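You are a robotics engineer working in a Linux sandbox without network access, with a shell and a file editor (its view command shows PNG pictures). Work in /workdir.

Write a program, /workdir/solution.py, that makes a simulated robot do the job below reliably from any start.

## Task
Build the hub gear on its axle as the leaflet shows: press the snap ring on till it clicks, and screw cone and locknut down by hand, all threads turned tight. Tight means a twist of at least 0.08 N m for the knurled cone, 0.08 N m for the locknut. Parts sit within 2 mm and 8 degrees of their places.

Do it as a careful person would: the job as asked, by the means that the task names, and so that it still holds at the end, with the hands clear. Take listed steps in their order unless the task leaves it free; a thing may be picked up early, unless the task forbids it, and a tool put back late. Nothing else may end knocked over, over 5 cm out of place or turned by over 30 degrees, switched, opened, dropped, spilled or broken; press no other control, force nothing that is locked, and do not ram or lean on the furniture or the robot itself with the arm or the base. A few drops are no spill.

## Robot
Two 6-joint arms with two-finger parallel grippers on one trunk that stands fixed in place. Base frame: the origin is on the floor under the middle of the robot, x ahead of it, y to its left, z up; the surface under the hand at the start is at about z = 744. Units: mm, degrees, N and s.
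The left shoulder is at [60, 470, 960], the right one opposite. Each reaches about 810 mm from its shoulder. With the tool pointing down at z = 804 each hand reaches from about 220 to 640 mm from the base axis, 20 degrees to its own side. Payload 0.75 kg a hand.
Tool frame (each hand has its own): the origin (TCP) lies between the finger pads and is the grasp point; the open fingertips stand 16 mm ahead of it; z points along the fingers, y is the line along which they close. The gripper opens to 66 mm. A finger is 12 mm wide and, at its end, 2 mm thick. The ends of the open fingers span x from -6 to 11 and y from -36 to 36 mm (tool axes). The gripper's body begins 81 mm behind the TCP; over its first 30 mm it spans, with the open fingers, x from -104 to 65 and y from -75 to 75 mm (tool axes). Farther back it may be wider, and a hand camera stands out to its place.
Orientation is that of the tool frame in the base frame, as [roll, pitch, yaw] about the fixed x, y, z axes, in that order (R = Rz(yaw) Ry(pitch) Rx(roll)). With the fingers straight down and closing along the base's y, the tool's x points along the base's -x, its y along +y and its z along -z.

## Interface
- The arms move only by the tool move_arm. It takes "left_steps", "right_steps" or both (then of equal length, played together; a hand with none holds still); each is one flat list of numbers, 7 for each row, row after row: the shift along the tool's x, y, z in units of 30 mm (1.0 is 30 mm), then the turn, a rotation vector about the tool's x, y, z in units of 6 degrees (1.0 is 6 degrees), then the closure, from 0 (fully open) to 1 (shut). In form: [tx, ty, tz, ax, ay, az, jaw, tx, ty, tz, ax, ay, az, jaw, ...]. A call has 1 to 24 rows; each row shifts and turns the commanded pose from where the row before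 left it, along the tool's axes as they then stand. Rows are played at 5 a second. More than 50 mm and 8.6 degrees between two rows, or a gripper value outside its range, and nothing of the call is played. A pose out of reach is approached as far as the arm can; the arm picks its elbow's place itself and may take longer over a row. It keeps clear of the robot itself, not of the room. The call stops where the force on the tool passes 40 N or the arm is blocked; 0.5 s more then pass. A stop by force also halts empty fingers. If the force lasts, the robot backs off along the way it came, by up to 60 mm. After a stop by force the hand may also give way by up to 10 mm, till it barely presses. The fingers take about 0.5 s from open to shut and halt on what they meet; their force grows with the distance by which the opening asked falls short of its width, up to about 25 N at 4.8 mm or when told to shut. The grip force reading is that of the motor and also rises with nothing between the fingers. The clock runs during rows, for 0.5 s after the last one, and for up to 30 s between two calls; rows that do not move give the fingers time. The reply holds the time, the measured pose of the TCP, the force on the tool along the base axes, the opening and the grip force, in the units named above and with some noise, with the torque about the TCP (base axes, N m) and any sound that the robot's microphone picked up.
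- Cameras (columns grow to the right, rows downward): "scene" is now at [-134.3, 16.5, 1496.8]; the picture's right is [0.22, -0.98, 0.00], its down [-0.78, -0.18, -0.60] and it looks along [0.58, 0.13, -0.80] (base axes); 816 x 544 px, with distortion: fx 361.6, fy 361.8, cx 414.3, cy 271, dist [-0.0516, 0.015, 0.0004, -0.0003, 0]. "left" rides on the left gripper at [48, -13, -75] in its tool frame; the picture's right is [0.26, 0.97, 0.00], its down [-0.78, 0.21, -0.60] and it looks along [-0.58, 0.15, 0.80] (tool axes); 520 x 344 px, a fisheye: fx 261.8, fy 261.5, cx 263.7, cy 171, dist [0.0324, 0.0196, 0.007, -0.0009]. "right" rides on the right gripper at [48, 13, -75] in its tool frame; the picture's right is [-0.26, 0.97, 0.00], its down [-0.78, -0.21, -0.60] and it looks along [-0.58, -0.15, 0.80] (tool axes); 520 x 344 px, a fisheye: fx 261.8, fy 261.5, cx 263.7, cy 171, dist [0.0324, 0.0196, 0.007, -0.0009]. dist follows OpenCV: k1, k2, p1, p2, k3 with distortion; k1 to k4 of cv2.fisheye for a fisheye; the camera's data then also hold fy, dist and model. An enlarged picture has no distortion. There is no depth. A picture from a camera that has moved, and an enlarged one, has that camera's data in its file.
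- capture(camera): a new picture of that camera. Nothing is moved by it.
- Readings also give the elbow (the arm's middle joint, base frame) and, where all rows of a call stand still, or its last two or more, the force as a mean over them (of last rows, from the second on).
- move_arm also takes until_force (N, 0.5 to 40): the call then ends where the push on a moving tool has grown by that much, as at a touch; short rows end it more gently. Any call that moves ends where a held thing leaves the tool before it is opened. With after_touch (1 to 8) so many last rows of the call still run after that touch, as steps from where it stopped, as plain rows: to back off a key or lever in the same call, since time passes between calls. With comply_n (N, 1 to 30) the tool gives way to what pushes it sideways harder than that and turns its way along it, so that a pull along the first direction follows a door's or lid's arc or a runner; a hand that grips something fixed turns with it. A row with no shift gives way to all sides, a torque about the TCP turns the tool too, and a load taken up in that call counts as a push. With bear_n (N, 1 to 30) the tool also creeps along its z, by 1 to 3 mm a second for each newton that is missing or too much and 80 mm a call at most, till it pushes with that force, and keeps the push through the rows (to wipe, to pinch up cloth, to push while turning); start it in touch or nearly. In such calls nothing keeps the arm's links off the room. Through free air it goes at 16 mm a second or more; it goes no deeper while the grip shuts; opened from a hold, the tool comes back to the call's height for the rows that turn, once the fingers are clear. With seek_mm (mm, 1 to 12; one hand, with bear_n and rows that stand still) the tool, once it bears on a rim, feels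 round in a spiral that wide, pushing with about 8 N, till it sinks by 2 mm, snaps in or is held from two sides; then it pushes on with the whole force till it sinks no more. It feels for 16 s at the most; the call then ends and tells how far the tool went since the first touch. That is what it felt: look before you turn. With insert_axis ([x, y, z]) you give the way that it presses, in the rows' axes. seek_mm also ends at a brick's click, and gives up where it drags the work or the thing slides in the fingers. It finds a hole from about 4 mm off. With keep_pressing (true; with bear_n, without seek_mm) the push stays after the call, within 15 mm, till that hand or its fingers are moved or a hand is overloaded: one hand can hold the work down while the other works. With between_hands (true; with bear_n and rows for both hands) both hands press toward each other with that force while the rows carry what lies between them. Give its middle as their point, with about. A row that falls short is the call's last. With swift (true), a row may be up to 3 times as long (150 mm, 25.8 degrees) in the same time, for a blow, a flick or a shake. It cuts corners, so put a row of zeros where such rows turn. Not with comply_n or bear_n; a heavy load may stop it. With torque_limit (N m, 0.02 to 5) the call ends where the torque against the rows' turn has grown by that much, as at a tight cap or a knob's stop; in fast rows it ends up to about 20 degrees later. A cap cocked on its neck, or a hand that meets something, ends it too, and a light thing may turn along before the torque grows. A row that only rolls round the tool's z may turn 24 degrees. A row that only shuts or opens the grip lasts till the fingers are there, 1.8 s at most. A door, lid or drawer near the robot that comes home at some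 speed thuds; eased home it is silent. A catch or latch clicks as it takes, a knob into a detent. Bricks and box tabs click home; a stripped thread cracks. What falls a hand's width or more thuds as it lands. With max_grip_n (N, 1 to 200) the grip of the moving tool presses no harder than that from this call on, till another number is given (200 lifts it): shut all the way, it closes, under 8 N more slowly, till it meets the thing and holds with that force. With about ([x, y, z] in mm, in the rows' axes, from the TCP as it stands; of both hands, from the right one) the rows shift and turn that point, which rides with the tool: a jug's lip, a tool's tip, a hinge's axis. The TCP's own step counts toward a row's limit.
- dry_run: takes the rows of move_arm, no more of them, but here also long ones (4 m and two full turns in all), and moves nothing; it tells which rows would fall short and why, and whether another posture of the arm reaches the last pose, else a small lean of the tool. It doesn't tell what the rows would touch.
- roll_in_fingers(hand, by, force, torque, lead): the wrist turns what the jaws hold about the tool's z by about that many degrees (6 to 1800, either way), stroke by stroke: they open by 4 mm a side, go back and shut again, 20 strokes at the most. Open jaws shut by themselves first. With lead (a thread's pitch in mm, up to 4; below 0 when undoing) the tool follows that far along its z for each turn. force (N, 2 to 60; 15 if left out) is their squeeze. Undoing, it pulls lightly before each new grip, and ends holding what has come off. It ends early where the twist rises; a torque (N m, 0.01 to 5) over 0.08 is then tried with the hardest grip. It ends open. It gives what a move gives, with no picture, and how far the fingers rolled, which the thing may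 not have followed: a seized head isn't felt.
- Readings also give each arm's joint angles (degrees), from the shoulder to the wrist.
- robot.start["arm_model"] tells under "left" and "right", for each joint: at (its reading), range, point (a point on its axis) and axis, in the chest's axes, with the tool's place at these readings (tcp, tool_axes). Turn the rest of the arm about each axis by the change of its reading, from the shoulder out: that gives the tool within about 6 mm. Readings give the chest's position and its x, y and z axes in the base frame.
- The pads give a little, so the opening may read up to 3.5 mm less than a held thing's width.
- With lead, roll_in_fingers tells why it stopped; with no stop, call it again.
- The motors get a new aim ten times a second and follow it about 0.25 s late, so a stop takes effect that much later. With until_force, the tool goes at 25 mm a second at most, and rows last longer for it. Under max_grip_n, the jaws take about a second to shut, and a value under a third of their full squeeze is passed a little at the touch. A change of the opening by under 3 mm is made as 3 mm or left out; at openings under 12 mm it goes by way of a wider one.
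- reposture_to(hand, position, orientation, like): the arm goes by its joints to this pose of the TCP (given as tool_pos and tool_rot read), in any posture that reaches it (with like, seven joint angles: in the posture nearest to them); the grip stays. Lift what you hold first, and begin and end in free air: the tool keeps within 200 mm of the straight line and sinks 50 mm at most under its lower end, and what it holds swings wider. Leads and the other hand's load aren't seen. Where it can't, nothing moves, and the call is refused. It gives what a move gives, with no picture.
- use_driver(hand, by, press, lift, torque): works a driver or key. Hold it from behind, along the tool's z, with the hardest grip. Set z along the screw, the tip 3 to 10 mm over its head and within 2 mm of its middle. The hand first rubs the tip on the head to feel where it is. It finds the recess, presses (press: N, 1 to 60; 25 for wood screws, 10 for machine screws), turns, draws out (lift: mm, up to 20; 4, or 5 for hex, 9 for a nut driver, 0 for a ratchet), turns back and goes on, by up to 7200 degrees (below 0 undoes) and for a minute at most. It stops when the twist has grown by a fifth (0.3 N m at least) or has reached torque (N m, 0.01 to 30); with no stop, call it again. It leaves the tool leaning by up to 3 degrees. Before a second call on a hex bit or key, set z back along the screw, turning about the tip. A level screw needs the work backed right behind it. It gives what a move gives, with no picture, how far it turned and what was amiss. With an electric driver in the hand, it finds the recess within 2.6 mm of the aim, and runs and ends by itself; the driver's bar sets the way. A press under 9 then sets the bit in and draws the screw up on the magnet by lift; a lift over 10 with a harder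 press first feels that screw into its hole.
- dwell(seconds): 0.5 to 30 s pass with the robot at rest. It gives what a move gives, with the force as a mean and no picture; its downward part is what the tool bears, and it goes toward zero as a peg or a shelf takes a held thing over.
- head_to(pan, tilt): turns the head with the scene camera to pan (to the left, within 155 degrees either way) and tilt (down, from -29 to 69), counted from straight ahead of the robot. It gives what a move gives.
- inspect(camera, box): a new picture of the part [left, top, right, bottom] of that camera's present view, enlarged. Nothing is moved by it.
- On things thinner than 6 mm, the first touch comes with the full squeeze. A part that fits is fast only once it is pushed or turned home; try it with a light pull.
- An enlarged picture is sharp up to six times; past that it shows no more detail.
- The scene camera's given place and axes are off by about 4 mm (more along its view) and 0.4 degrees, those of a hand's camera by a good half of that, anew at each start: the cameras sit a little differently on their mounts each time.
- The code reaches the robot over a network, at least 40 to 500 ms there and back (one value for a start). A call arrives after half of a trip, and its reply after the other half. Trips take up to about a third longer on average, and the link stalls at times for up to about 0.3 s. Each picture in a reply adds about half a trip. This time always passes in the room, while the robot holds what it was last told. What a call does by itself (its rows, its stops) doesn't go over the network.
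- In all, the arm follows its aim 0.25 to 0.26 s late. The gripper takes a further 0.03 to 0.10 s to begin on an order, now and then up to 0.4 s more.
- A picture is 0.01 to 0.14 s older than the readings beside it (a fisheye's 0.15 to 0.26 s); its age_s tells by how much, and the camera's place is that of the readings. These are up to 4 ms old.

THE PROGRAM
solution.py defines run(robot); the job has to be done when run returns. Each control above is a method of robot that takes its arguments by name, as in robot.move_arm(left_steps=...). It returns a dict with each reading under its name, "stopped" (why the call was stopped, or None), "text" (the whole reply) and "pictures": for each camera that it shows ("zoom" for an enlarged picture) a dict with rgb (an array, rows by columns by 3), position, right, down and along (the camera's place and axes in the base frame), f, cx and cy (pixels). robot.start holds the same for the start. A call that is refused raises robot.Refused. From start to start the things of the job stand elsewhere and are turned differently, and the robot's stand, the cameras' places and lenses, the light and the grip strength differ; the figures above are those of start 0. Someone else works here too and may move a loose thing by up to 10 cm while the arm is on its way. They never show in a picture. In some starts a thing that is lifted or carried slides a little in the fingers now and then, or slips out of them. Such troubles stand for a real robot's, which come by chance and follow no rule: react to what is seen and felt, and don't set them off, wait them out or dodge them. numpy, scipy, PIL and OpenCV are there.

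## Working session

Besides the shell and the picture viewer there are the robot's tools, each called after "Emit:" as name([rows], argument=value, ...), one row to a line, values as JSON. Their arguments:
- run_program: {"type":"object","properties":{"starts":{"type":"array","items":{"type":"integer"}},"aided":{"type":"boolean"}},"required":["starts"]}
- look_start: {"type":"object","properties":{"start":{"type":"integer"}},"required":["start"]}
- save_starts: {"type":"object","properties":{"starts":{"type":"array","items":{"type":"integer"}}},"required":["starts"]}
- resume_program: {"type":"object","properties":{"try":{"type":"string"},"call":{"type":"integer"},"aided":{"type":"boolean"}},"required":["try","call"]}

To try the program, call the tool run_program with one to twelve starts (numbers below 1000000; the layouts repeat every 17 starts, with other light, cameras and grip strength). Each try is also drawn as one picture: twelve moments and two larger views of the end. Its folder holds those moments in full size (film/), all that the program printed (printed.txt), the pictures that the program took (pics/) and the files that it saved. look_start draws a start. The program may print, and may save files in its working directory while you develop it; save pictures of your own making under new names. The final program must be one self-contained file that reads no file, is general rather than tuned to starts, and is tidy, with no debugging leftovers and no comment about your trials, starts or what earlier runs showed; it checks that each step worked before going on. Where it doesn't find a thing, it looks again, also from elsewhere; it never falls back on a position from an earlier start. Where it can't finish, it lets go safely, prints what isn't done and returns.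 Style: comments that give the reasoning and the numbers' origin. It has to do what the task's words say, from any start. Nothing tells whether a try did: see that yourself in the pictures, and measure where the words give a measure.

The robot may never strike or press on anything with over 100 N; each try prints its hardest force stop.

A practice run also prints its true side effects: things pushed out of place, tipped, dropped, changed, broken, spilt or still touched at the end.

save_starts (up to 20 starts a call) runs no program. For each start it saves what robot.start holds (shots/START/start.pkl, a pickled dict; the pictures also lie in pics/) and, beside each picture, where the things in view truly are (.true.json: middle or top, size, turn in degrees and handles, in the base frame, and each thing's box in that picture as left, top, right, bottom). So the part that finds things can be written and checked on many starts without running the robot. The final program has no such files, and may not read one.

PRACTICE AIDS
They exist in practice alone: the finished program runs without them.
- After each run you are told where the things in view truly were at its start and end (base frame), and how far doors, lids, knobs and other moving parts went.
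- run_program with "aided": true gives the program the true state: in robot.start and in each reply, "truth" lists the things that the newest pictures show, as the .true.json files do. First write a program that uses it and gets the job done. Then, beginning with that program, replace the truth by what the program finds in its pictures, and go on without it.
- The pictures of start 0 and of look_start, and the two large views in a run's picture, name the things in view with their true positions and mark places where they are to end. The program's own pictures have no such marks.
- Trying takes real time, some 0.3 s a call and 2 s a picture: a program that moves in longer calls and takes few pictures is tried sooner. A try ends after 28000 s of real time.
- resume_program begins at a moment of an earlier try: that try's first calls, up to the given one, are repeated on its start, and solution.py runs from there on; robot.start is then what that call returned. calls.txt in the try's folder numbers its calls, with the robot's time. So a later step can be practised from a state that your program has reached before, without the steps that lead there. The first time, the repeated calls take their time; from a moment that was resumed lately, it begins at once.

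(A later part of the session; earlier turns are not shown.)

```bash
cd /workdir && sed -n 900,1330p solution.py
```

```text
        count = int(max(norm(way[:3]) / step, norm(way[3:]) / 6)) + 1
        return [self.readings_for(stepped(start, way * (k + 1) / count)) for k in range(count)]

    def go(self, path, opening=None, rest=1):
        """Move through a list of joint readings, one a row."""
        if np.isnan(path).any():
            raise Trouble("a pose is out of reach")
        before = self.q
        self.send([self.lead(q) for q in path], opening, rest)
        self.learn(before)

    def jump(self, T):
        """Go by the joints to a pose in free air. This also makes the aim exactly known again."""
        self.aim = self.lead(self.readings_for(T))
        rpy = Rotation.from_matrix(self.aim[:3, :3]).as_euler("xyz", degrees=True)
        self.read(self.robot.reposture_to(hand=self.side, position=self.aim[:3, 3].tolist(), orientation=rpy.tolist(),
                                          like=list(self.reply[self.side + "_joint angles"])))

    def rise(self, height, rest=1):
        """Go straight up, as far as the arm reaches."""
        self.go([q for q in self.line(shifted(self.wanted, height * UP), step=8) if q[2] > 15], rest=rest)

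    def shift(self, way):
        self.send([shifted(self.aim, way)])
        self.want = self.q

    def slants(self, goal):
        """Lines over a goal, nearly upright, each with how poorly the arm follows it. A joint that
        stops sticks in its friction and no longer answers to corrections, so the waist has to keep
        turning, and the elbow about as fast as the shoulder."""
        q = self.readings_for(goal)
        out, across = polar(1, q[0]), polar(1, q[0] + 90)
        per_out, per_up = (q - self.readings_for(shifted(goal, -e)) for e in (out, UP))
        best = np.clip(-(per_up[2] - 0.9 * per_up[1]) / (per_out[2] - 0.9 * per_out[1]), -0.22, 0.22)
        lines = [(UP + share * best * out + side * across, 8 * (1 - share) * abs(best) + 8 * (0.14 - abs(side)))
                 for share in (1, 0.5, 0) for side in (0.14, -0.14, 0.07, -0.07)]
        return [(line, cost + 100 * (self.room(shifted(goal, RUN_UP * line)) < -0.9)) for line, cost in lines]

    def approach(self, goal, point, line, beyond=0.0):
        """Bring a point of the tool down a line to where it is in the goal pose, to about 0.3 mm.
        Each new orientation lands the hand up to a mm off, so the last steps are plain shifts, long
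        enough to keep the joints sliding. About 0.7 of a miss carries over to the next step. Returns
        how far to the side the point ends."""
        target, across = apply(goal, point), polar(1, self.readings_for(goal)[0] + 90)
        ahead = -np.sign(line @ across) * across
        for redo in range(3):
            top = shifted(goal, RUN_UP * line)
            if norm(apply(self.wanted, point) - apply(top, point)) > 1:
                self.go(self.line(top, step=10.0), rest=0)
            self.go([self.readings_for(shifted(goal, 18 * line))])
            mended = np.zeros(3)
            for height, lower in ((18, 12), (12, 6), (6, -beyond)):
                miss = apply(self.tool, point) - target - height * line
                if height == 6 and norm(miss[:2]) > 1.2 and redo < 2:
                    break
                step = np.clip(0.75 * miss - 0.1 * mended * [1, 1, 0], -4, 4)
                mended += step
                self.shift((max(lower, 0) - height) * line + min(lower, 0) * UP - step + self.sticking / 3 * ahead)
            else:
                miss = apply(self.tool, point) - target
                self.sticking = np.clip(self.sticking - 0.2 * np.clip(miss @ ahead, -1, 1), 0, 2.5)
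                return norm(miss[:2])

    def look(self, points, margin):
        """An enlarged picture of what lies around these points, or None if they are out of view. The
        place that comes with a picture differs from the arm's readings by up to a mm. The moves go by
        the readings, so the picture must too, and by fresh ones, since the joints creep."""
        self.send([], rest=1)
        box = box_around(self.lens, self.camera, points, margin)
        if box is None:
            return None
        picture = self.robot.inspect(camera=self.side, box=box)["pictures"]["zoom"]
        return View(picture, self.camera)
# ---------------------------------------------------------------------------------------------
# Calibration. The hands lie degrees from where they are read. Views of the axle stand from several
# postures give each arm's joint offsets; a view of its own fingers gives the camera's mount.
# ---------------------------------------------------------------------------------------------

TABLE = 744.0
# The spreads that the robot's description gives for offsets, flex and camera mount.
ERROR_SPREAD = np.array([2, 2, 2, 4, 3, 5, 0.5, 0.5, 0.4, 2.5, 2.5, 2.5, 0.3, 0.3, 0.3])


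def hand_rotation(bearing, tilt, roll=0.0, sideways=0.0):
    """Fingers down, then swung by tilt toward the bearing. With no roll the camera trails."""
    return rot_z(bearing) @ rot([sideways, 0, 0]) @ rot_y(180 - tilt) @ rot_z(roll)


def viewpoint(arm, R, point, distance):
    """The tool pose from which the camera sees a point between the fingertips, so far away."""
    eye = arm.mount()[:3, 3]
    return pose(point - R @ (eye + distance * unit(PADS - eye)), R)


class Calibration:
    """Both arms' errors and the axle's pose, fitted to all that the hand cameras have seen."""

    def __init__(self, arms, axle):
        self.arms, self.axle, self.first_guess = arms, axle, axle
        self.stands, self.fingers = [], []

    def solve(self):
        middle = pose([0, 0, 50])

        def split(x):
            return {arm: x[15 * k:15 * k + 15] for k, arm in enumerate(self.arms)}, pose(x[30:33], rot_z(x[33]))

        def misfit(x):
            errors, axle = split(x)
            parts = [e / ERROR_SPREAD for e in errors.values()]
            parts.append(pose_step(axle, self.first_guess)[[0, 1, 2, 5]] / [6, 6, 1, 1])
            for arm, q, seen in self.stands:
                T = arm.true_pose(q, errors[arm]) @ arm.mount(errors[arm]) @ seen
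                parts.append(pose_step(T @ middle, axle @ middle) / [0.25, 0.25, 0.25, 0.12, 0.12, 0.12])
            for arm, seen in self.fingers:
                T = arm.mount(errors[arm]) @ seen
                parts.append(pose_step(T @ pose(PADS), pose(PADS)) / [0.25, 0.25, 0.25, 0.5, 0.5, 0.5])
            return np.concatenate(parts)

        start = np.concatenate([arm.errors for arm in self.arms] + [self.axle[:3, 3], [yaw_of(self.axle)]])
        result = least_squares(misfit, start, loss="soft_l1", f_scale=2.0, max_nfev=25)
        errors, self.axle = split(result.x)
        for arm in self.arms:
            arm.errors = errors[arm]

    def see_fingers(self, arm):
        shape = fingers_shape(arm.width)
        view = arm.look(apply(arm.tool, [[3, -38, 16], [3, 38, 16], [0, -38, -12], [0, 38, -12]]), 8)
        guesses = [shifted(arm.tool, depth * view.camera[:3, 2]) for depth in (-6, -4, -2, 0, 2, 4, 6)]
        T = slide(view, shape, guesses, 8, shrink=3)
        fit = refine([(view, ())], shape, T, spread(3, 0.3, 0.3), arm.tool, reaches=(10, 8, 5, 3, 2, 2))
        if fit.share > 0.55:
            self.fingers.append((arm, inverse(view.camera) @ fit.T))
        return fit.share > 0.55

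    def see_stand(self, arm):
        known = sum(a is arm for a, _, _ in self.stands)
        doubt = (40, 20, 12)[min(known, 2)]
        corners = [[x, y, 0] for x, y in rectangle(32, 32)] + [[0, 0, AXLE_TOP]]
        view = arm.look(apply(self.axle, corners), doubt * 0.7)
        if view is None:
            return False
        hiders = [arm.fingers(2.0)]
        eye, middle = view.camera[:3, 3], apply(self.axle, [0, 0, 20])
        line = unit(middle - eye)
        guesses = [turned(shifted(self.axle, depth * line), angle * line, eye)
                   for depth in ((-14, -7, 0, 7, 14) if known < 2 else (-5, 0, 5))
                   for angle in ((-9, -6, -3, 0, 3, 6, 9) if known < 2 else (-2, 0, 2))]
        T = slide(view, AXLE, guesses, doubt, tags=[PLATE], shrink=3)
        T = refine([(view, hiders)], AXLE, T, spread(20, 4, 4), tags=[PLATE], reaches=(10, 8, 6, 4, 3)).T
        fit = refine([(view, hiders)], AXLE, T, spread(20, 4, 4), reaches=(8, 6, 4, 3, 2, 2))
        good = fit.share > 0.45 and fit.count > 100
        if good:
            self.stands.append((arm, arm.q, inverse(view.camera) @ fit.T))
        return good

    def viewpoints(self, arm):
        """Postures that differ much in all three wrist joints, since these carry the largest errors."""
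        point = apply(self.axle, [0, 0, 55])
        bearing = heading(point - SHOULDERS[arm.side])
        far = ((10, 0, 0), (0, 60, 0), (22, 35, 20), (30, 0, 0), (22, -35, -20), (0, -60, 0))
        near = ((5, -105, 0), (15, -150, 0), (-8, 0, 0), (5, 105, 0), (15, 150, 0))
        for k, (tilt, roll, sideways) in enumerate(far + near):
            distance, leeway = (230, 50) if k < len(far) else (180, 32)
            for more in range(0, 50, 5):
                T = viewpoint(arm, hand_rotation(bearing, tilt + more, roll, sideways), point, distance + more)
                T[2, 3] = max(T[2, 3], TABLE + AXLE_TOP + leeway)
                if arm.room(T) > 3:
                    yield T
                    break

# ---------------------------------------------------------------------------------------------
# Finding things. Colour says where a thing might be; its edges decide whether it is there.
# ---------------------------------------------------------------------------------------------

# Log ratios red/green and green/blue, and log brightness, all relative to the mat, so that the
# light and the camera's cast drop out: mean and spread, measured on the kit.
TONES = {"mat": ((0, 0, -0.15), (0.06, 0.09, 0.35)), "steel": ((-0.2, -0.26, 0.3), (0.07, 0.09, 0.35)),
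         "black": ((-0.19, -0.29, -1.1), (0.13, 0.17, 0.4)), "blue": ((-0.6, -0.65, -0.4), (0.2, 0.2, 0.5)),
         "brass": ((0, 0.6, 0), (0.12, 0.3, 0.45)), "bronze": ((0.35, 0.55, -0.25), (0.14, 0.3, 0.4))}


def level_grid(frame, xs, ys, z, step):
    x, y = np.meshgrid(np.arange(*xs, step), np.arange(*ys, step), indexing="ij")
    return apply(frame, np.stack([x, y, 0 * x + z], -1))


def tone_maps(view, axle):
    """For each tone, how likely each pixel of a wide view is to have it."""
    pixels = view.project(level_grid(axle, *MAT, 0, 4).reshape(-1, 3))
    pixels = pixels[view.inside(pixels)]
    if len(pixels) < 50:
        return None
    rgb = cv2.GaussianBlur(view.rgb, (0, 0), 1.0) + 6
    colours = view.sample(pixels, rgb)
    brown = colours[(colours[:, 0] > 1.1 * colours[:, 1]) & (colours[:, 1] > 1.15 * colours[:, 2])]
    if len(brown) < 50:
        return None
    d = np.log(rgb / np.median(brown, 0))
    features = np.dstack([d[..., 0] - d[..., 1], d[..., 1] - d[..., 2], d.mean(2)])
    likes = {name: np.exp(-0.5 * (((features - mean) / scatter) ** 2).sum(2)).astype(np.float32)
             for name, (mean, scatter) in TONES.items()}
    total = sum(likes.values()) + 0.01
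    return {name: like / total for name, like in likes.items()}


def find_axle(view):
    """The axle stand is the teal plate that has the bare axle on it and brown mat around it."""
    r, g, b = np.moveaxis(np.log(cv2.GaussianBlur(view.rgb, (0, 0), 1.5) + 6), 2, 0)
    _, _, stats, middles = cv2.connectedComponentsWithStats(((g - r > 0.2) & (b - r > 0.35)).astype(np.uint8))
    best = (0.45, None)
    for area, middle in zip(stats[1:, cv2.CC_STAT_AREA], middles[1:]):
        point = view.on_level(middle, TABLE)
        if not 600 < area / view.scale(point) ** 2 < 12000:
            continue
        around = view.project([point + polar(65, a) for a in range(0, 360, 10)])
        red, green, _ = np.median(view.sample(around, view.rgb), 0)
        if red > 1.08 * green:
            T = slide(view, AXLE, [pose(point, rot_z(a)) for a in range(-40, 41, 4)], 25, shrink=1)
            T[:3, 3] = view.on_level(view.project(T[:3, 3]), TABLE)
            T = refine([(view, ())], AXLE, T, spread(10, 0.3, 4, 0.01), reaches=(3, 2, 2)).T
            score = agreement(view, AXLE, T)
            if score > best[0]:
                best = (score, pose(T[:3, 3], rot_z(yaw_of(T))))
    return best[1]


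def resting_poses(kind, point, axle, doubt):
    """The ways in which a part can rest near a point: on the mat, on its peg, or leaning on a peg."""
    poses = [pose([point[0], point[1], axle[2, 3]])]
    for owner, x, y, radius, seat, _, _ in PEGS:
        peg = apply(axle, [x, y, 0])
        way = poses[0][:3, 3] - peg
        if owner is kind and norm(way) < doubt + 8 + 1.5 * seat:
            poses.append(pose(peg + seat * UP))
        if radius - doubt < norm(way) < radius + kind.radius + doubt and kind not in SLIM:
            lean = min(math.atan2(seat, norm(way) - radius + kind.radius) / DEG, 25)
            poses.append(turned(poses[0], lean * np.cross(UP, unit(way)), poses[0][:3, 3] + kind.radius * unit(way)))
    return poses


def can_rest(kind, T, axle):
    """A part that lies level is either centred on its peg or clear of all pegs."""
    on_peg, through_peg = False, False
    for owner, x, y, radius, *_ in PEGS:
        way = T[:3, 3] - apply(axle, [x, y, 0])
        on_peg |= owner is kind and norm(way[:2]) < 4
        through_peg |= norm(way[:2]) < radius + 0.4 * kind.radius
    return lean_of(T) > 4 or (on_peg if T[2, 3] > axle[2, 3] + 2.5 else not through_peg)


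def yawed(kind, poses, step=1.5):
    """Each of the poses in so many yaws that the part's rim moves by about `step` mm between them."""
    count = max(4, round(kind.period * DEG * kind.radius / step)) if kind.period else 1
    return [T @ pose(rotation=rot_z(k * kind.period / count)) for T in poses for k in range(count)]


def twists(kind, T, span, step=0.6):
    """T in yaws up to a span to either side, the part's rim moving by `step` mm between them."""
    angle = step / kind.radius / DEG
    count = round(min(span, kind.period / 2) / angle)
    return [T @ pose(rotation=rot_z(k * angle)) for k in sorted(range(-count, count + 1), key=abs)]


def lock_on(view, shape, guesses, reach, hiders, prior, place=None):
    """The pose of a shape in a close-up, first coarsely, then finely. The prior draws it toward the
    place where it is expected, or else toward the best guess."""
    T = slide(view, shape, guesses, reach, hiders, shrink=max(2, round(view.scale(guesses[0][:3, 3]) / 4)))
    expected = T if place is None else pose(place[:3, 3], T[:3, :3])
    return refine([(view, hiders)], shape, T, prior, expected, reaches=(7, 5, 4, 3, 2, 2)).T


def likeliest(view, shape, T, rivals, hiders):
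    """T, unless a rival pose fits clearly better. Points that fall within a third of a mm count as
    one, or a pose would win by piling its edges up on one edge of the picture."""
    def merit(other):
        scores, pixels = matches(view, shape, other, hiders)
        apart = np.linalg.norm(pixels[:, None] - pixels, axis=2) / view.scale(T[:3, 3])
        return ((scores - CHANCE) / np.exp(-(3 * apart) ** 2).sum(1)).sum()

    rival = max(rivals, key=merit)
    return rival if merit(rival) > 1.15 * merit(T) + 3 else T


def by_lugs(view, kind, T, hiders):
    """The sprocket's 13 teeth look alike; only its lugs tell which is which."""
    turns = [T @ pose(rotation=rot_z(k * 360 / 13)) for k in range(13 if kind is SPROCKET else 1)]
    return max(turns, key=lambda T: evidence(view, kind.shape, T, hiders))


def ring_filter(inner, outer):
    """Responds with 1 to a ring of one tone whose hole and surroundings have other tones."""
    r = np.hypot(*np.mgrid[-1:1:(2 * int(outer + 6) + 1) * 1j, -1:1:(2 * int(outer + 6) + 1) * 1j]) * int(outer + 6)
    ring, rest = (r >= inner) & (r <= outer), ((r > outer + 2.5) & (r < outer + 6)) | (r < inner - 3)
    return (ring / ring.sum() - rest / rest.sum()).astype(np.float32)


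def spot(view, axle, kinds, hiders=()):
    """Candidates for parts of these kinds in a wide view, as (merit, kind, pose)."""
    tones, found = tone_maps(view, axle), []
    if tones is None:
        return found
    shrink = max(1, round(view.scale(view.on_level(view.size / 2, TABLE)) / 2.5))
    for kind in kinds:
        inner, outer, z = kind.face
        grid = level_grid(axle, *(np.add(span, (-50, 50)) for span in MAT), z + 3, 1.0)
        pixels = view.project(grid)
        # A glint can wash out a part's own tone; it is then at least unlike the mat.
        likeness = np.maximum(tones[kind.tone], 0.4 * (1 - tones["mat"]))
        top = view.sample(pixels, likeness)[..., 0] * view.inside(pixels, 0)
        response = cv2.filter2D(top, -1, ring_filter(inner, outer), borderType=cv2.BORDER_CONSTANT)
        response *= view.inside(pixels, 0.8 * outer * view.scale(axle[:3, 3]))
        for _ in range(12 if kind is PIN else kind.count + 3):
            cell = np.unravel_index(response.argmax(), response.shape)
            colour = float(response[cell])
            if colour < 0.2:
                break
            cv2.circle(response, (int(cell[1]), int(cell[0])), int(outer + 4), 0, -1)
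            T = locate(view, kind, view.on_level(pixels[cell], axle[2, 3] + z), axle, hiders, 5, shrink)
            found.append((agreement(view, kind.shape, T, hiders) + 0.4 * colour, kind, T))
    return found


def locate(view, kind, point, axle, hiders, doubt, shrink):
    """The best pose of a part that rests within `doubt` mm of a point."""
    best = (-1.0, pose(point))
    for rest in resting_poses(kind, point, axle, doubt):
        T = slide(view, kind.shape, yawed(kind, [rest], 2.5), doubt, hiders, shrink=shrink)
        T = slide(view, kind.shape, twists(kind, T, 1.3 / kind.radius / DEG), 1.5, hiders, shrink=shrink)
        T[:3, 3] = view.on_level(view.project(T[:3, 3]), rest[2, 3])
        flat = lean_of(rest) < 1
        prior = spread(3, 0.2 if kind in SLIM else 1 if flat else 4, 8, 0.5 if flat else 1)
        T = refine([(view, hiders)], kind.shape, T, prior, reaches=np.array([3, 2, 1.5]) * shrink).T
        T = by_lugs(view, kind, T, hiders)
        score = agreement(view, kind.shape, T, hiders) - 0.2 * (not can_rest(kind, T, axle))
        if score > best[0]:
            best = (score, T)
    return best[1]


def settled(kind, R, point, floor):
    """The pose of a part in an attitude, with its middle over a point, resting on a level."""
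    T = pose(rotation=R)
    return shifted(T, np.append((point - kind.middle(T))[:2], floor - kind.lowest(T)))


def second_best(scores):
    """One picture can deceive, so of several views it takes two to show a thing."""
    return np.sort(scores, 0)[-min(len(scores), 2)]


def bar_contrast(view, hiders, grid, step, yaws):
    """For each yaw and each point of a level grid, how much bluer a pin's footprint is there than
    all that lies around it (a log ratio)."""
    pixels, free = view.project(grid), np.ones(grid.shape[:2], bool)
    for shape, place, grow in hiders:
        back = inverse(place)
        hidden = shape.hides(apply(back, grid.reshape(-1, 3)), apply(back, view.camera[:3, 3]), grow)
        free &= ~hidden.reshape(free.shape)
    blue = cv2.GaussianBlur(np.log(view.sample(pixels, view.rgb)[..., 2] + 10), (0, 0), 1.1 / step)
    contrasts = []
    for yaw in yaws:
        R = rot_z(yaw)[:2, :2]
        on, off = (np.array([np.roll(blue, (R @ place / step).round().astype(int), (0, 1)) for place in places])
                   for places in ([(u, 0) for u in (-7, -2.4, 2.4, 7)], [*rectangle(6, 5), (13, 0), (-13, 0)]))
        contrasts.append((on.mean(0) + on.min(0) - off.mean(0) - off.max(0)) / 2 * (free & view.inside(pixels)))
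    return contrasts


def lying_pin(sights, point, floors, doubt, step=0.4):
    """A lying pin mirrors the lamps in stripes that mislead the edges, but it shows as a bar of a
    contrast of 0.6 to 0.9. Its end toward the robot counts as its top, the easier way to stand it up."""
    best, yaws = (0.0, pose(point)), np.arange(0, 180, 12 * step)
    for floor in floors:
        middle = np.append(point[:2], floor + PIN.radius)
        grid = level_grid(pose(middle), *[(-doubt - 15, doubt + 15)] * 2, 0, step)
        contrast = second_best([bar_contrast(*sight, grid, step, yaws) for sight in sights])
        contrast *= np.linalg.norm(grid - middle, axis=2) < doubt
        k, *cell = np.unravel_index(contrast.argmax(), contrast.shape)
        if contrast.max() > best[0]:
            way = min((shoulder - point for shoulder in SHOULDERS.values()), key=norm)
            yaw = yaws[k] + 90 * np.sign(polar(1, yaws[k]) @ way)
            best = (float(contrast.max()), settled(PIN, rot_z(yaw) @ ON_SIDE, grid[tuple(cell)], floor))
    return best


def fallen_poses(view, hiders, kind, point, floors, doubt):
    """The likeliest poses of a part that has come down near a point: level, leaning any way, or toppled."""
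    leans = [np.eye(3)] + [rot(lean * polar(1, a)) for lean in (13, 26, 39) for a in range(0, 360, 45)]
    shrink, found = max(2, round(view.scale(point) / 2.5)), []

    def fit(guesses, reach):
        T = slide(view, kind.shape, guesses, reach, hiders, shrink=shrink)
        T[:3, 3] = view.on_level(view.project(T[:3, 3]), guesses[0][2, 3])
        return refine([(view, hiders)], kind.shape, T, spread(3, 5, 8, 3), reaches=(10, 8, 6, 4, 3, 2)).T

    for floor in floors:
        # The larger parts are nearly round, so a few yaws find them; all are tried on the best poses.
        groups = [yawed(kind, [settled(kind, R, point, floor)], 2.5)[:6 if kind.radius > 9 else None] for R in leans]
        groups += [[settled(kind, rot_z(a) @ R, point, floor) for a in range(0, 360, 10)] for R in kind.falls]
        found += [fit(guesses, doubt) for guesses in groups]
    found.sort(key=lambda T: -evidence(view, kind.shape, T, hiders))
    return [by_lugs(view, kind, fit([T] + yawed(kind, [T], 1), 1), hiders) for T in found[:6]]


def triangulate(sights, first, shape, T):
    """A pose that was seen in one view, moved along the line of sight to where the others see it."""
    ray = unit(T[:3, 3] - first.camera[:3, 3])
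    poses = [slide(view, shape, [shifted(T, depth * ray) for depth in range(-14, 15, 2)], 1.5, hiders, shrink=3)
             for view, hiders in sights if view is not first]
    return [refine(sights, shape, other, spread(3, 8, 8), reaches=(10, 8, 6, 4, 3)).T for other in poses] or [T]


def support(view, hiders, shape, T):
    """The evidence for a pose, and its agreement if hidden edges count as matched by chance. Two
    views disagree by some tenths of a mm, so the pose may shift by that."""
    T = refine([(view, hiders)], shape, T, spread(0.5, 1, 1), reaches=(4, 3, 2)).T
    total = evidence(view, shape, T, hiders)
    return total, CHANCE + total / len(view.visible(shape, T)[0])


def locate_fallen(sights, kind, point, floors, doubt, fits=lambda T: True):
    """The best pose of a fallen part in one or more (view, hiders) pairs, among those that fit in
    where they are. Returns its evidence, its agreement (0 if there is none) and the pose."""
    found = []
    levels = np.linspace(min(floors) + 3, max(floors) - 3, int(np.ptp(floors) / 13) + 1) if len(floors) > 1 else floors
    for first, hiders in sights[:2]:
        for guess in fallen_poses(first, hiders, kind, point, levels, doubt):
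            for T in triangulate(sights, first, kind.shape, guess):
                totals, scores = zip(*(support(*sight, kind.shape, T) for sight in sights))
                found.append((sum(totals), second_best(scores), T))
```

```bash
cd /workdir && sed -n 1330,1760p solution.py
```

```text
                found.append((sum(totals), second_best(scores), T))
    if kind is PIN:
        contrast, T = lying_pin(sights, point, floors, doubt)
        found.append((110 * contrast * len(sights), contrast - 0.05, T))  # a pin shows about 110 edge points
    return max((f for f in found if f[1] > 0.48 and kind.lowest(f[2]) > TABLE - 8 and fits(f[2])),
               key=lambda f: f[0], default=(0.0, 0.0, None))


def changes(view, before):
    """Which pixels differ between two pictures from the same place."""
    now, then = (np.log(cv2.GaussianBlur(v.rgb, (0, 0), 1.2) + 10) for v in (view, before))
    return np.abs(now - then - np.median(now - then, (0, 1))).max(2) > 0.2


def footprint(view, points):
    """The pixels that the hull of these points covers."""
    mask = np.zeros(view.size[::-1], np.uint8)
    return cv2.fillConvexPoly(mask, cv2.convexHull(view.project(points).round().astype(np.int32)), 1) > 0


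def strays(view, before, bench):
    """The places at which something has appeared that is neither mat nor a known thing, largest first."""
    tones = tone_maps(view, bench.axle)
    mask = changes(view, before) & (tones is not None and tones["mat"] < 0.5)
    things = [apply(part.T, part.kind.rims * [1.15, 1.15, 1.1]) for part in bench.known()]
    things += [apply(bench.axle, [[x, y, z] + polar(radius + 1, a)
                                  for a in range(0, 360, 30) for z in (0, max(seat, top))])
               for _, x, y, radius, seat, _, top in PEGS]
    for points in things:
        mask &= ~footprint(view, points)
    scale = view.scale(bench.axle[:3, 3])
    mask = cv2.morphologyEx(mask.astype(np.uint8), cv2.MORPH_CLOSE, np.ones((int(3 * scale) + 1,) * 2))
    boxes = sorted(cv2.connectedComponentsWithStats(mask)[2][1:], key=lambda box: -box[4])
    return [view.on_level([x + w / 2, y + h / 2], bench.axle[2, 3] + 4)
            for x, y, w, h, area in boxes if area > 25 * scale ** 2]


# ---------------------------------------------------------------------------------------------
# The bench as it is known, and the choice of grips that keep the hand clear of all that is on it.
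# ---------------------------------------------------------------------------------------------

TILTS = np.arange(-178, 180, 6)  # of the hand in the part's frame; the large ones are for toppled parts
MOST_LEAN = 51  # beyond this the hand's camera or its motor would meet the mat, but for a tall part
PLATFORM = (180, 838)  # the front edge (x) and top (z) of the plate that the arms stand on
AXLE_POSTS = [(0, 0, 44, 5), (0, 0, 22.6, 24), (0, 0, 13.1, 25.5), (0, 0, 9.4, SUN_TOP), (0, 0, AXLE_RADIUS, AXLE_TOP)]


@cache
def hand_points(width):
    """Points on the outside of the hand at this opening (tool frame), from its outlines in pictures."""
    points = []
    levels = np.array([(-74, -22, 24, 8, 28), (-48, -26, 34, 6.6, 28), (-30, -18, 24, 4.4, 24), (0, -8, 13.4, 1.5, 10),
                       (16.2, -1.4, 8.7, 0, 1.6)])
    for z in (16.2, 14, 11, 8, 4, 0, -5, -10, -16, -23, -30, -39, -48, -60, -72):
        x0, x1, inner, outer = (np.interp(z, levels[:, 0], levels[:, k]) for k in range(1, 5))
        for y in (inner, outer):
            points += [(x, side * (width / 2 + y), z)
                       for x in np.linspace(x0, x1, int((x1 - x0) / 6) + 3) for side in (-1, 1)]
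    for xs, ys, z in (((-22, 22), (-77, 77), -75), ((37, 70), (-24, 24), -65), ((70, 70), (-24, 24), -90),
                      ((-110, -45), (-25, 25), -90), ((-110, -110), (-25, 25), -130)):
        points += [(x, y, z) for x in np.arange(xs[0], xs[1] + 1, 11) for y in np.arange(ys[0], ys[1] + 1, 9.6)]
    return np.array(points)


def opening_for(width, gap=5.0):
    """Below 12 mm the jaws would go by way of a wider opening anyway."""
    return float(np.clip(width + 2 * gap, 14, OPENING))


def grip_pose(kind, grip, tilt):
    """The tool's pose in the part's frame. A tilted finger is put on with its lower corner, the
    more so on a thin part."""
    R = hand_rotation(grip.bearing, tilt, 0, grip.slope)
    corner = np.clip(tilt / 10, -2.5, 2.5) * (1.4 if kind.height < 4 else abs(tilt) < 30)
    return pose([*grip.point, kind.tip] - R @ (PADS + [corner, 0, -grip.past]), R)


@cache
def grip_poses(kind):
    return np.array([[grip_pose(kind, grip, tilt) for tilt in TILTS] for grip in kind.grips])


class Part:
    def __init__(self, kind):
        self.kind, self.T, self.seat = kind, None, None  # no pose while it is held or lost

    @property
    def built(self):
        return self.seat is not None


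class Bench:
    def __init__(self, axle):
        self.axle = axle
        self.parts = [Part(kind) for kind in KINDS for _ in range(kind.count)]

    def known(self, but=None):
        return [p for p in self.parts if p.T is not None and p is not but]

    def family(self, part):
        """A part with all that is built onto it."""
        borne = [other for other in self.known() if other.built and other.seat.host is part]
        return [part] + [p for other in borne for p in self.family(other)]

    def move(self, part, T):
        change = T @ inverse(part.T)
        for member in self.family(part):
            member.T = change @ member.T

    def hiders(self, view, point, radius, but=()):
        """The things that may stand between a camera and what lies within a radius of a point."""
        eye = view.camera[:3, 3]

        def near(middle, size):
            t = np.clip((middle - eye) @ (point - eye) / norm(point - eye) ** 2, 0, 1)
            return norm(eye + t * (point - eye) - middle) < size + radius

        things = [(p.kind.shape, p.T, 0.3) for p in self.known()
                  if p not in but and near(p.T[:3, 3], p.kind.radius + p.kind.height)]
        return things + [(AXLE, self.axle, 0.3)] * bool(near(apply(self.axle, [0, 0, 50]), 75))

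    def posts(self, but=None):
        rows = [(*apply(self.axle, [x, y, 0])[:2], r, self.axle[2, 3] + top) for x, y, r, top in AXLE_POSTS]
        for _, x, y, radius, seat, stub, top in PEGS:
            at = apply(self.axle, [x, y, 0])
            rows += [(*at[:2], radius, at[2] + seat), (*at[:2], stub, at[2] + top)]
        for p in self.known(but):
            slope, rise = math.sin(lean_of(p.T) * DEG), abs(p.T[2, 2])
            for x, y, r, top in p.kind.posts:
                at = apply(p.T, [x, y, top / 2])
                rows.append((*at[:2], r + top / 2 * slope + 1.5 * (not p.built), at[2] + top / 2 * rise + r * slope))
        return np.array(rows)

    def clearance(self, points, but=None):
        """For each set of points, its least distance from anything. Grazing a top does less harm than
        running into a side, and heights are known well, so a mm above a top counts as three."""
        points = np.asarray(points, np.float32)
        local = (points - self.axle[:3, 3]) @ self.axle[:3, :3]
        x, y, z = np.moveaxis(local, -1, 0)
        least = 2 * z + 1
        least = np.minimum(least, (165 + 0.55 * z - x) / 1.15)  # the leaflets lean back by 30 degrees
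        least = np.minimum(least, np.maximum(y - MAT[1][0] + 30, z - 25))  # the other kit, to the right
        least = np.minimum(least, np.maximum(points[..., 0] - PLATFORM[0], points[..., 2] - PLATFORM[1]))
        low, high = points.reshape(-1, 3).min(0) - 10, points.reshape(-1, 3).max(0) + 10
        for px, py, r, top in self.posts(but):
            if low[0] - r < px < high[0] + r and low[1] - r < py < high[1] + r and top > low[2]:
                near = points[..., 2] < top + 5
                x, y, z = points[near].T
                least[near] = np.minimum(least[near], np.maximum(np.hypot(x - px, y - py) - r, 2 * (z - top) + 1))
        return least.min(-1)

    def inside(self, kind, T):
        """Whether a part at T would lie in the room that a known thing takes up."""
        points = apply(T, kind.shape.edges(1e4 * UP)[0])
        return any(shape.holds(apply(inverse(place), points)).mean() > 0.2 or
                   shape is kind.shape and norm((place - T)[:3, 3]) < 4 for shape, place in
                   [(AXLE, self.axle)] + [(p.kind.shape, p.T) for p in self.known()])

    def over_axle(self, tools):
        """For tool poses, whether the axle would reach into the wrist or the gripper's motor."""
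        axle = apply(self.axle, [[0, 0, z] for z in range(60, int(AXLE_TOP) + 9, 8)])
        x, y, z = np.moveaxis((axle - tools[..., None, :3, 3]) @ tools[..., :3, :3], -1, 0)
        return ((z < -90) & (np.abs(y) < 40) & (x < 60) & (x > np.where(z < -140, -55, -118))).any(-1)

    def grip_costs(self, arms, part, T, rise=40.0, lifts=(0, 2.5), gap=5.0, care=1.0):
        """How bad each (arm, grip, tilt) is for a part that stands at T, and by how much the hand
        has to stay higher for it. The hand has to be able to rise straight up from there."""
        kind = part.kind
        tools = shifted(T, max(0, self.axle[2, 3] - kind.lowest(T)) * UP) @ grip_poses(kind)
        lean = np.arccos(np.clip(-tools[..., 2, 2], -1, 1)) / DEG
        risen = tools + pose([0, 0, rise]) - np.eye(4)
        rooms = np.array([np.minimum(arm.room(tools), arm.room(risen)) for arm in arms])
        cost, lift = np.full(tools.shape[:2], np.inf), np.zeros(tools.shape[:2])
        widths = np.array([grip.width for grip in kind.grips])[:, None]
        # The fingers close about level, or they would wring the part.
        slopes = np.abs(np.arcsin(tools[..., 2, 1]) / DEG) - np.array([abs(grip.slope) for grip in kind.grips])[:, None]
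        steep = lean < MOST_LEAN + 10 * (kind is DRIVER and lean_of(T) > 45)
        for width in np.unique(widths):
            use = (rooms.max(0) > 0) & (widths == width) & steep & (slopes < 25) & ~self.over_axle(tools)
            if not use.any():
                continue
            hand = np.vstack([hand_points(width), hand_points(opening_for(width, gap))[:140]])
            cloud = hand @ np.swapaxes(tools[use][:, :3, :3], 1, 2) + tools[use][:, None, :3, 3]
            for height in lifts:
                clear = self.clearance(cloud + height * UP, part)
                new = np.where(clear > 1, 5 / np.clip(clear, 1, 10) + 0.25 * height, np.inf)
                lift[use] = np.where(new < cost[use], height, lift[use])
                cost[use] = np.minimum(new, cost[use])
        # The axle should not stand between the camera and the part.
        sight, to_axle = (tools @ pose([48, 0, -75]))[..., :2, 3] - T[:2, 3], self.axle[:2, 3] - T[:2, 3]
        along = np.clip((sight @ to_axle) / (sight ** 2).sum(-1), 0, 0.6)[..., None]
        hidden = (np.linalg.norm(along * sight - to_axle, axis=-1) < 11) & (norm(to_axle) > 11)
        # A stretched arm lands less precisely: to 0.3 mm at an elbow angle of 70, to 1 mm at 35.
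        stretch = np.array([np.nan_to_num(75 - joints(arm.side, tools)[..., 2]).clip(0) / 30 for arm in arms])
        cost = cost + 8 / (np.clip(rooms, 0, 30) + 3) + (lean / 31) ** 2 + 8 * np.abs(tools[..., 2, 1])
        # A toppled part tends to squirt out of a sloping grip, so that is its last resort.
        cost = cost + 20 * (lean_of(T) > 45) * np.array([grip.slope != 0 for grip in kind.grips])[:, None]
        return np.where(rooms > 0, cost + care * (stretch ** 2 + hidden) / 2, np.inf), lift

    def free_spots(self, part):
        """Places on the mat where a part can be laid, each with the room around it."""
        spots = level_grid(self.axle, *(np.add(span, (1, -1) * np.array(part.kind.radius + 6)) for span in MAT), 0, 7)
        spots, posts = spots.reshape(-1, 3), self.posts(part)
        gaps = (np.linalg.norm(spots[:, None, :2] - posts[:, :2], axis=2) - posts[:, 2]).min(1) - part.kind.radius
        return [(spot, gap) for spot, gap in zip(spots, gaps) if gap > 4]


# ---------------------------------------------------------------------------------------------
# Moving about and keeping track of the parts.
# ---------------------------------------------------------------------------------------------

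CRUISE = TABLE + AXLE_TOP + 22  # nothing that the hand has or holds travels lower than this


class Cell:
    """The robot at the bench: it travels, looks, and knows where the parts are."""

    def __init__(self, robot):
        self.robot = robot
        self.arms = [Arm(robot, side) for side in SHOULDERS]
        self.bench = self.scene = self.scene_fix = None
        self.first_views = []  # the head's pictures of the untouched bench, to tell later what has changed
        self.refuted = []  # (kind, place) where a close look found no such part

    def start(self):
        for arm in self.arms:
            arm.jump(arm.rest_pose)
        calibration = Calibration(self.arms, self.seek_axle())
        for arm in self.arms:
            self.bench = Bench(calibration.axle)
            seen = 0
            for k, T in enumerate(calibration.viewpoints(arm)):
                self.travel(arm, T, rest=4)
                if sum(a is arm for a, _ in calibration.fingers) < 1 + (k > 2):
                    calibration.see_fingers(arm)
                seen += calibration.see_stand(arm)
                calibration.solve()
            if seen < 4:
                raise Trouble(f"the {arm.side} hand's camera does not make out the axle stand")
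            self.park(arm)
        self.bench = Bench(calibration.axle)
        self.align_head()
        self.survey()

    def face(self, point):
        way = point - self.robot.start["pictures"]["scene"]["position"]
        reply = self.robot.head_to(pan=heading(way), tilt=min(69, heading([norm(way[:2]), -way[2]])))
        self.scene = reply["pictures"].get("scene") or self.robot.capture(camera="scene")["pictures"]["scene"]
        self.scene_fix = np.eye(4)

    def scene_view(self, points):
        box = box_around(self.scene, self.scene_fix @ camera_pose(self.scene), points, 2)
        picture = self.robot.inspect(camera="scene", box=box)["pictures"]["zoom"]
        return View(picture, self.scene_fix @ camera_pose(picture))

    def seek_axle(self):
        """Look over all of the bench that the arms can reach, the middle first."""
        for y in (0, 300, -300):
            self.face(np.array([450, y, TABLE]))
            axle = find_axle(self.scene_view([[450 + a, y + b, TABLE] for a, b in rectangle(260, 310)]))
            if axle is not None:
                self.face(axle[:3, 3])
                return axle
        raise Trouble("the axle stand was not found")

    def raised(self, arm, T, height=CRUISE):
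        """The pose over T with all of the hand above a height. Where that is too far off, the hand
        leans outward."""
        points = arm.outline(OPENING)
        out = unit((T[:3, 3] - SHOULDERS[arm.side]) * [1, 1, 0])
        least = min(28, np.nan_to_num(joints(arm.side, T)[2], nan=28) - 0.1)
        for lean in range(0, 60, 2):
            high = turned(T, lean * np.cross(out, UP), apply(T, PADS))
            high = shifted(high, max(0, height - apply(high, points)[:, 2].min()) * UP)
            if joints(arm.side, high)[2] > least:
                return high
        raise Trouble("a pose is out of reach")

    def ascent(self, arm, T):
        """Joint readings from a pose up to cruising height."""
        lowest = apply(T, arm.outline(OPENING))[:, 2].min()
        heights = np.linspace(lowest, CRUISE, max(int((CRUISE - lowest) / 20), 0) + 2)
        return [arm.readings_for(self.raised(arm, T, height)) for height in heights]

    def travel(self, arm, goal, opening=None, rest=2):
        """Up to cruising height, across by the joints, and straight down."""
        path, down = self.ascent(arm, arm.wanted)[1:], self.ascent(arm, goal)[::-1]
        start, end = path[-1], down[0]
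        length = norm(arm.true_pose(start)[:3, 3] - arm.true_pose(end)[:3, 3])
        count = int(max((np.abs(end - start) / [4, 4, 4, 8, 8, 8]).max(), length / 35)) + 1
        across = [arm.readings_for(self.raised(arm, arm.true_pose(start + (end - start) * k / count)))
                  for k in range(count + 1)]
        if opening and self.bench.clearance(apply(arm.wanted, hand_points(opening))) < 7:
            arm.go(path, rest=0)  # there is no room to open the fingers down here
            path = []
        # The arm cuts corners, so it pauses at both.
        arm.go(path + across + down, opening, rest)
        if arm.astray():
            arm.jump(goal)

    def park(self, arm):
        if norm(arm.tool[:3, 3] - arm.rest_pose[:3, 3]) > 30:
            self.travel(arm, arm.rest_pose, rest=0)

    def take(self, arm):
        """Clear the space for this arm."""
        for other in self.arms:
            if other is not arm:
                self.park(other)

    def forget(self, part, why):
        self.refuted.append((part.kind, part.kind.middle(part.T)))
        part.T = None
        raise Trouble(why)

    def distrust(self, kind, T):
        """A find has to fit the better, the more often one in that place has come to nothing."""
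        return 0.1 * sum(k is kind and norm(place - kind.middle(T)) < 8 for k, place in self.refuted)

    def taken(self, kind, T):
        return any(norm((p.kind.middle(p.T) - kind.middle(T))[:2]) < 0.8 * (p.kind.radius + kind.radius)
                   for p in self.bench.known())

    def note(self, found):
        """Give the best of the candidates to the parts whose places are not known. Pins and pawls come
        last, since a corner of a larger part can look like one."""
        for merit, kind, T in sorted(found, key=lambda f: (f[1] in SLIM, -f[0])):
            lost = [p for p in self.bench.parts if p.kind is kind and p.T is None]
            on_stand = np.abs(apply(inverse(self.bench.axle), kind.middle(T))[:2]).max() < 32
            merit -= self.distrust(kind, T)
            if lost and merit > {PIN: 0.88, PLANET: 0.68}.get(kind, 0.82) and not self.taken(kind, T) and not on_stand:
                lost[0].T = T

    def missing(self):
        return [kind for kind in KINDS if any(p.kind is kind and p.T is None for p in self.bench.parts)]

    def align_head(self):
        """Correct the head camera's given pose, so that it sees the axle where the hands do."""
        axle = self.bench.axle
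        view = self.scene_view(apply(axle, [[x, y, z] for x, y in rectangle(50, 50) for z in (0, 110)]))
        T = slide(view, AXLE, [axle], 25, shrink=1)
        T = refine([(view, ())], AXLE, T, spread(8, 0.3, 0.6, 5), axle, reaches=(3, 2, 2)).T
        self.scene_fix = axle @ inverse(T)

    def standing(self):
        return [(AXLE, self.bench.axle, 0.5)] + [(p.kind.shape, p.T, 0.5) for p in self.bench.known()]

    def visit(self, point, distance, tried=()):
        """Bring a hand's camera to where it has a clear view of a point, some 45 degrees from the
        places that have been tried. Returns that arm, or None if the point is too far off."""
        best = (np.inf, None, None)
        for arm, tilt, roll, more in product(self.arms, range(-20, 45, 10), range(-135, 136, 45), (0, 40, 80)):
            R = hand_rotation(heading(point - SHOULDERS[arm.side]), tilt, roll)
            T = viewpoint(arm, R, point, distance + more)
            eye = (T @ arm.mount())[:3, 3]
            cost = 1 - unit(eye - point)[2] + more / 100 + abs(roll) / 1000 + 1 / max(arm.room(T), 0.1)
            cost += sum(5 * max(unit(eye - point) @ unit(other - point) - 0.7, 0) for other in tried)
            if arm.room(T) > 2 and cost < best[0] and self.bench.clearance(apply(T, hand_points(OPENING))) > 15:
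                cost += 2 * any(shape.hides(apply(inverse(place), [point + 8 * unit(eye - point)]),
                                            apply(inverse(place), eye), 3)[0] for shape, place, _ in self.standing())
                best = (cost, arm, T) if cost < best[0] and not self.bench.over_axle(T) else best
        if best[1] is not None:
            self.take(best[1])
            self.travel(best[1], best[2], OPENING)
        return best[1]

    def examine(self, point, floors, doubt, looks=2):
        """Look from several sides for a missing part, in any attitude, on these levels around a point."""
        bench, sights, found = self.bench, [], []
        size = doubt + max(math.hypot(kind.radius, kind.height / 2) for kind in self.missing())
        for _ in range(looks):
            arm = self.visit(point, 120 + size / 2, [view.camera[:3, 3] for view, _ in sights])
            view = arm and arm.look(point, size)
            if view is not None:
                sights.append((view, bench.hiders(view, point, size) + [arm.fingers(1)]))
        for kind in self.missing() if sights else ():
            # What is wide enough to go over the axle can also stay hanging on it.
            hangs = [bench.axle[2, 3] + AXLE_TOP - 8] * (looks > 2 and kind.radius > 9.5)
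            best = locate_fallen(sights, kind, point, [*floors, *hangs], doubt, lambda T: not bench.inside(kind, T))
            found.append((*best, kind))
        for _, score, T, kind in sorted(found, key=lambda f: -f[0]):
            if score and score - self.distrust(kind, T) > 0.48:
                next(p for p in bench.parts if p.kind is kind and p.T is None).T = T
                return

    def sweep(self):
        """Go over the mat and its borders with the hands' cameras, for what the head does not see.
        Returns the places where something may lie that has toppled, the likeliest first."""
        bench, hints = self.bench, []
        for x, y in product((-160, -20, 110), (0, 140, -140)):
            point = apply(bench.axle, [x, y, 0])
            arm = self.missing() and self.visit(point, 270)
            view = arm and arm.look([point + polar(130, a) for a in range(0, 360, 45)], 1)
            if view:
                hiders = self.standing() + [arm.fingers(2)]
                found = spot(view, bench.axle, self.missing(), hiders)
                self.note(found)
                if PIN in self.missing():
                    contrast, T = lying_pin([(view, hiders)], point, [point[2]], 140, 1.0)
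                    found.append((2 * contrast, PIN, T))
                hints += [(merit, kind.middle(T)) for merit, kind, T in found
                          if merit > 0.55 and not self.taken(kind, T)]
        return [place for _, place in sorted(hints, key=lambda hint: -hint[0])[:8]]

    def survey(self):
        """Find the parts that are missing or have moved: first from the head, then with the hands."""
        bench, floor = self.bench, self.bench.axle[2, 3]
        for arm in self.arms:
            self.park(arm)
        boxes = [(x - 20, y, 122, 142) for x, y in rectangle(85, 105)] + [(-20, 0, 300, 450)]
        views = [self.scene_view(apply(bench.axle, [[x + a, y + b, 5] for a, b in rectangle(*half)]))
                 for x, y, *half in boxes]
        pairs, self.first_views = list(zip(views, self.first_views)), self.first_views or views
        places = []
        for view, before in pairs[:4]:
            changed = changes(view, before)
            for part in bench.known():
                patch = changed[footprint(view, apply(part.T, part.kind.rims))]
                if not part.built and patch.size > 40 and patch.mean() > 0.25:
                    places.append(part.kind.middle(part.T))
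                    part.T = None
        lost = [p for p in bench.parts if p.T is None]
        self.note([found for view in views[:4] for found in spot(view, bench.axle, self.missing(), self.standing())])
        # What has moved may have fallen, so the head's guess only tells where to look.
        for part in lost:
            if pairs and part.T is not None:
                places.insert(0, part.kind.middle(part.T))
                part.T = None
        examined = []

        def search(places):
```

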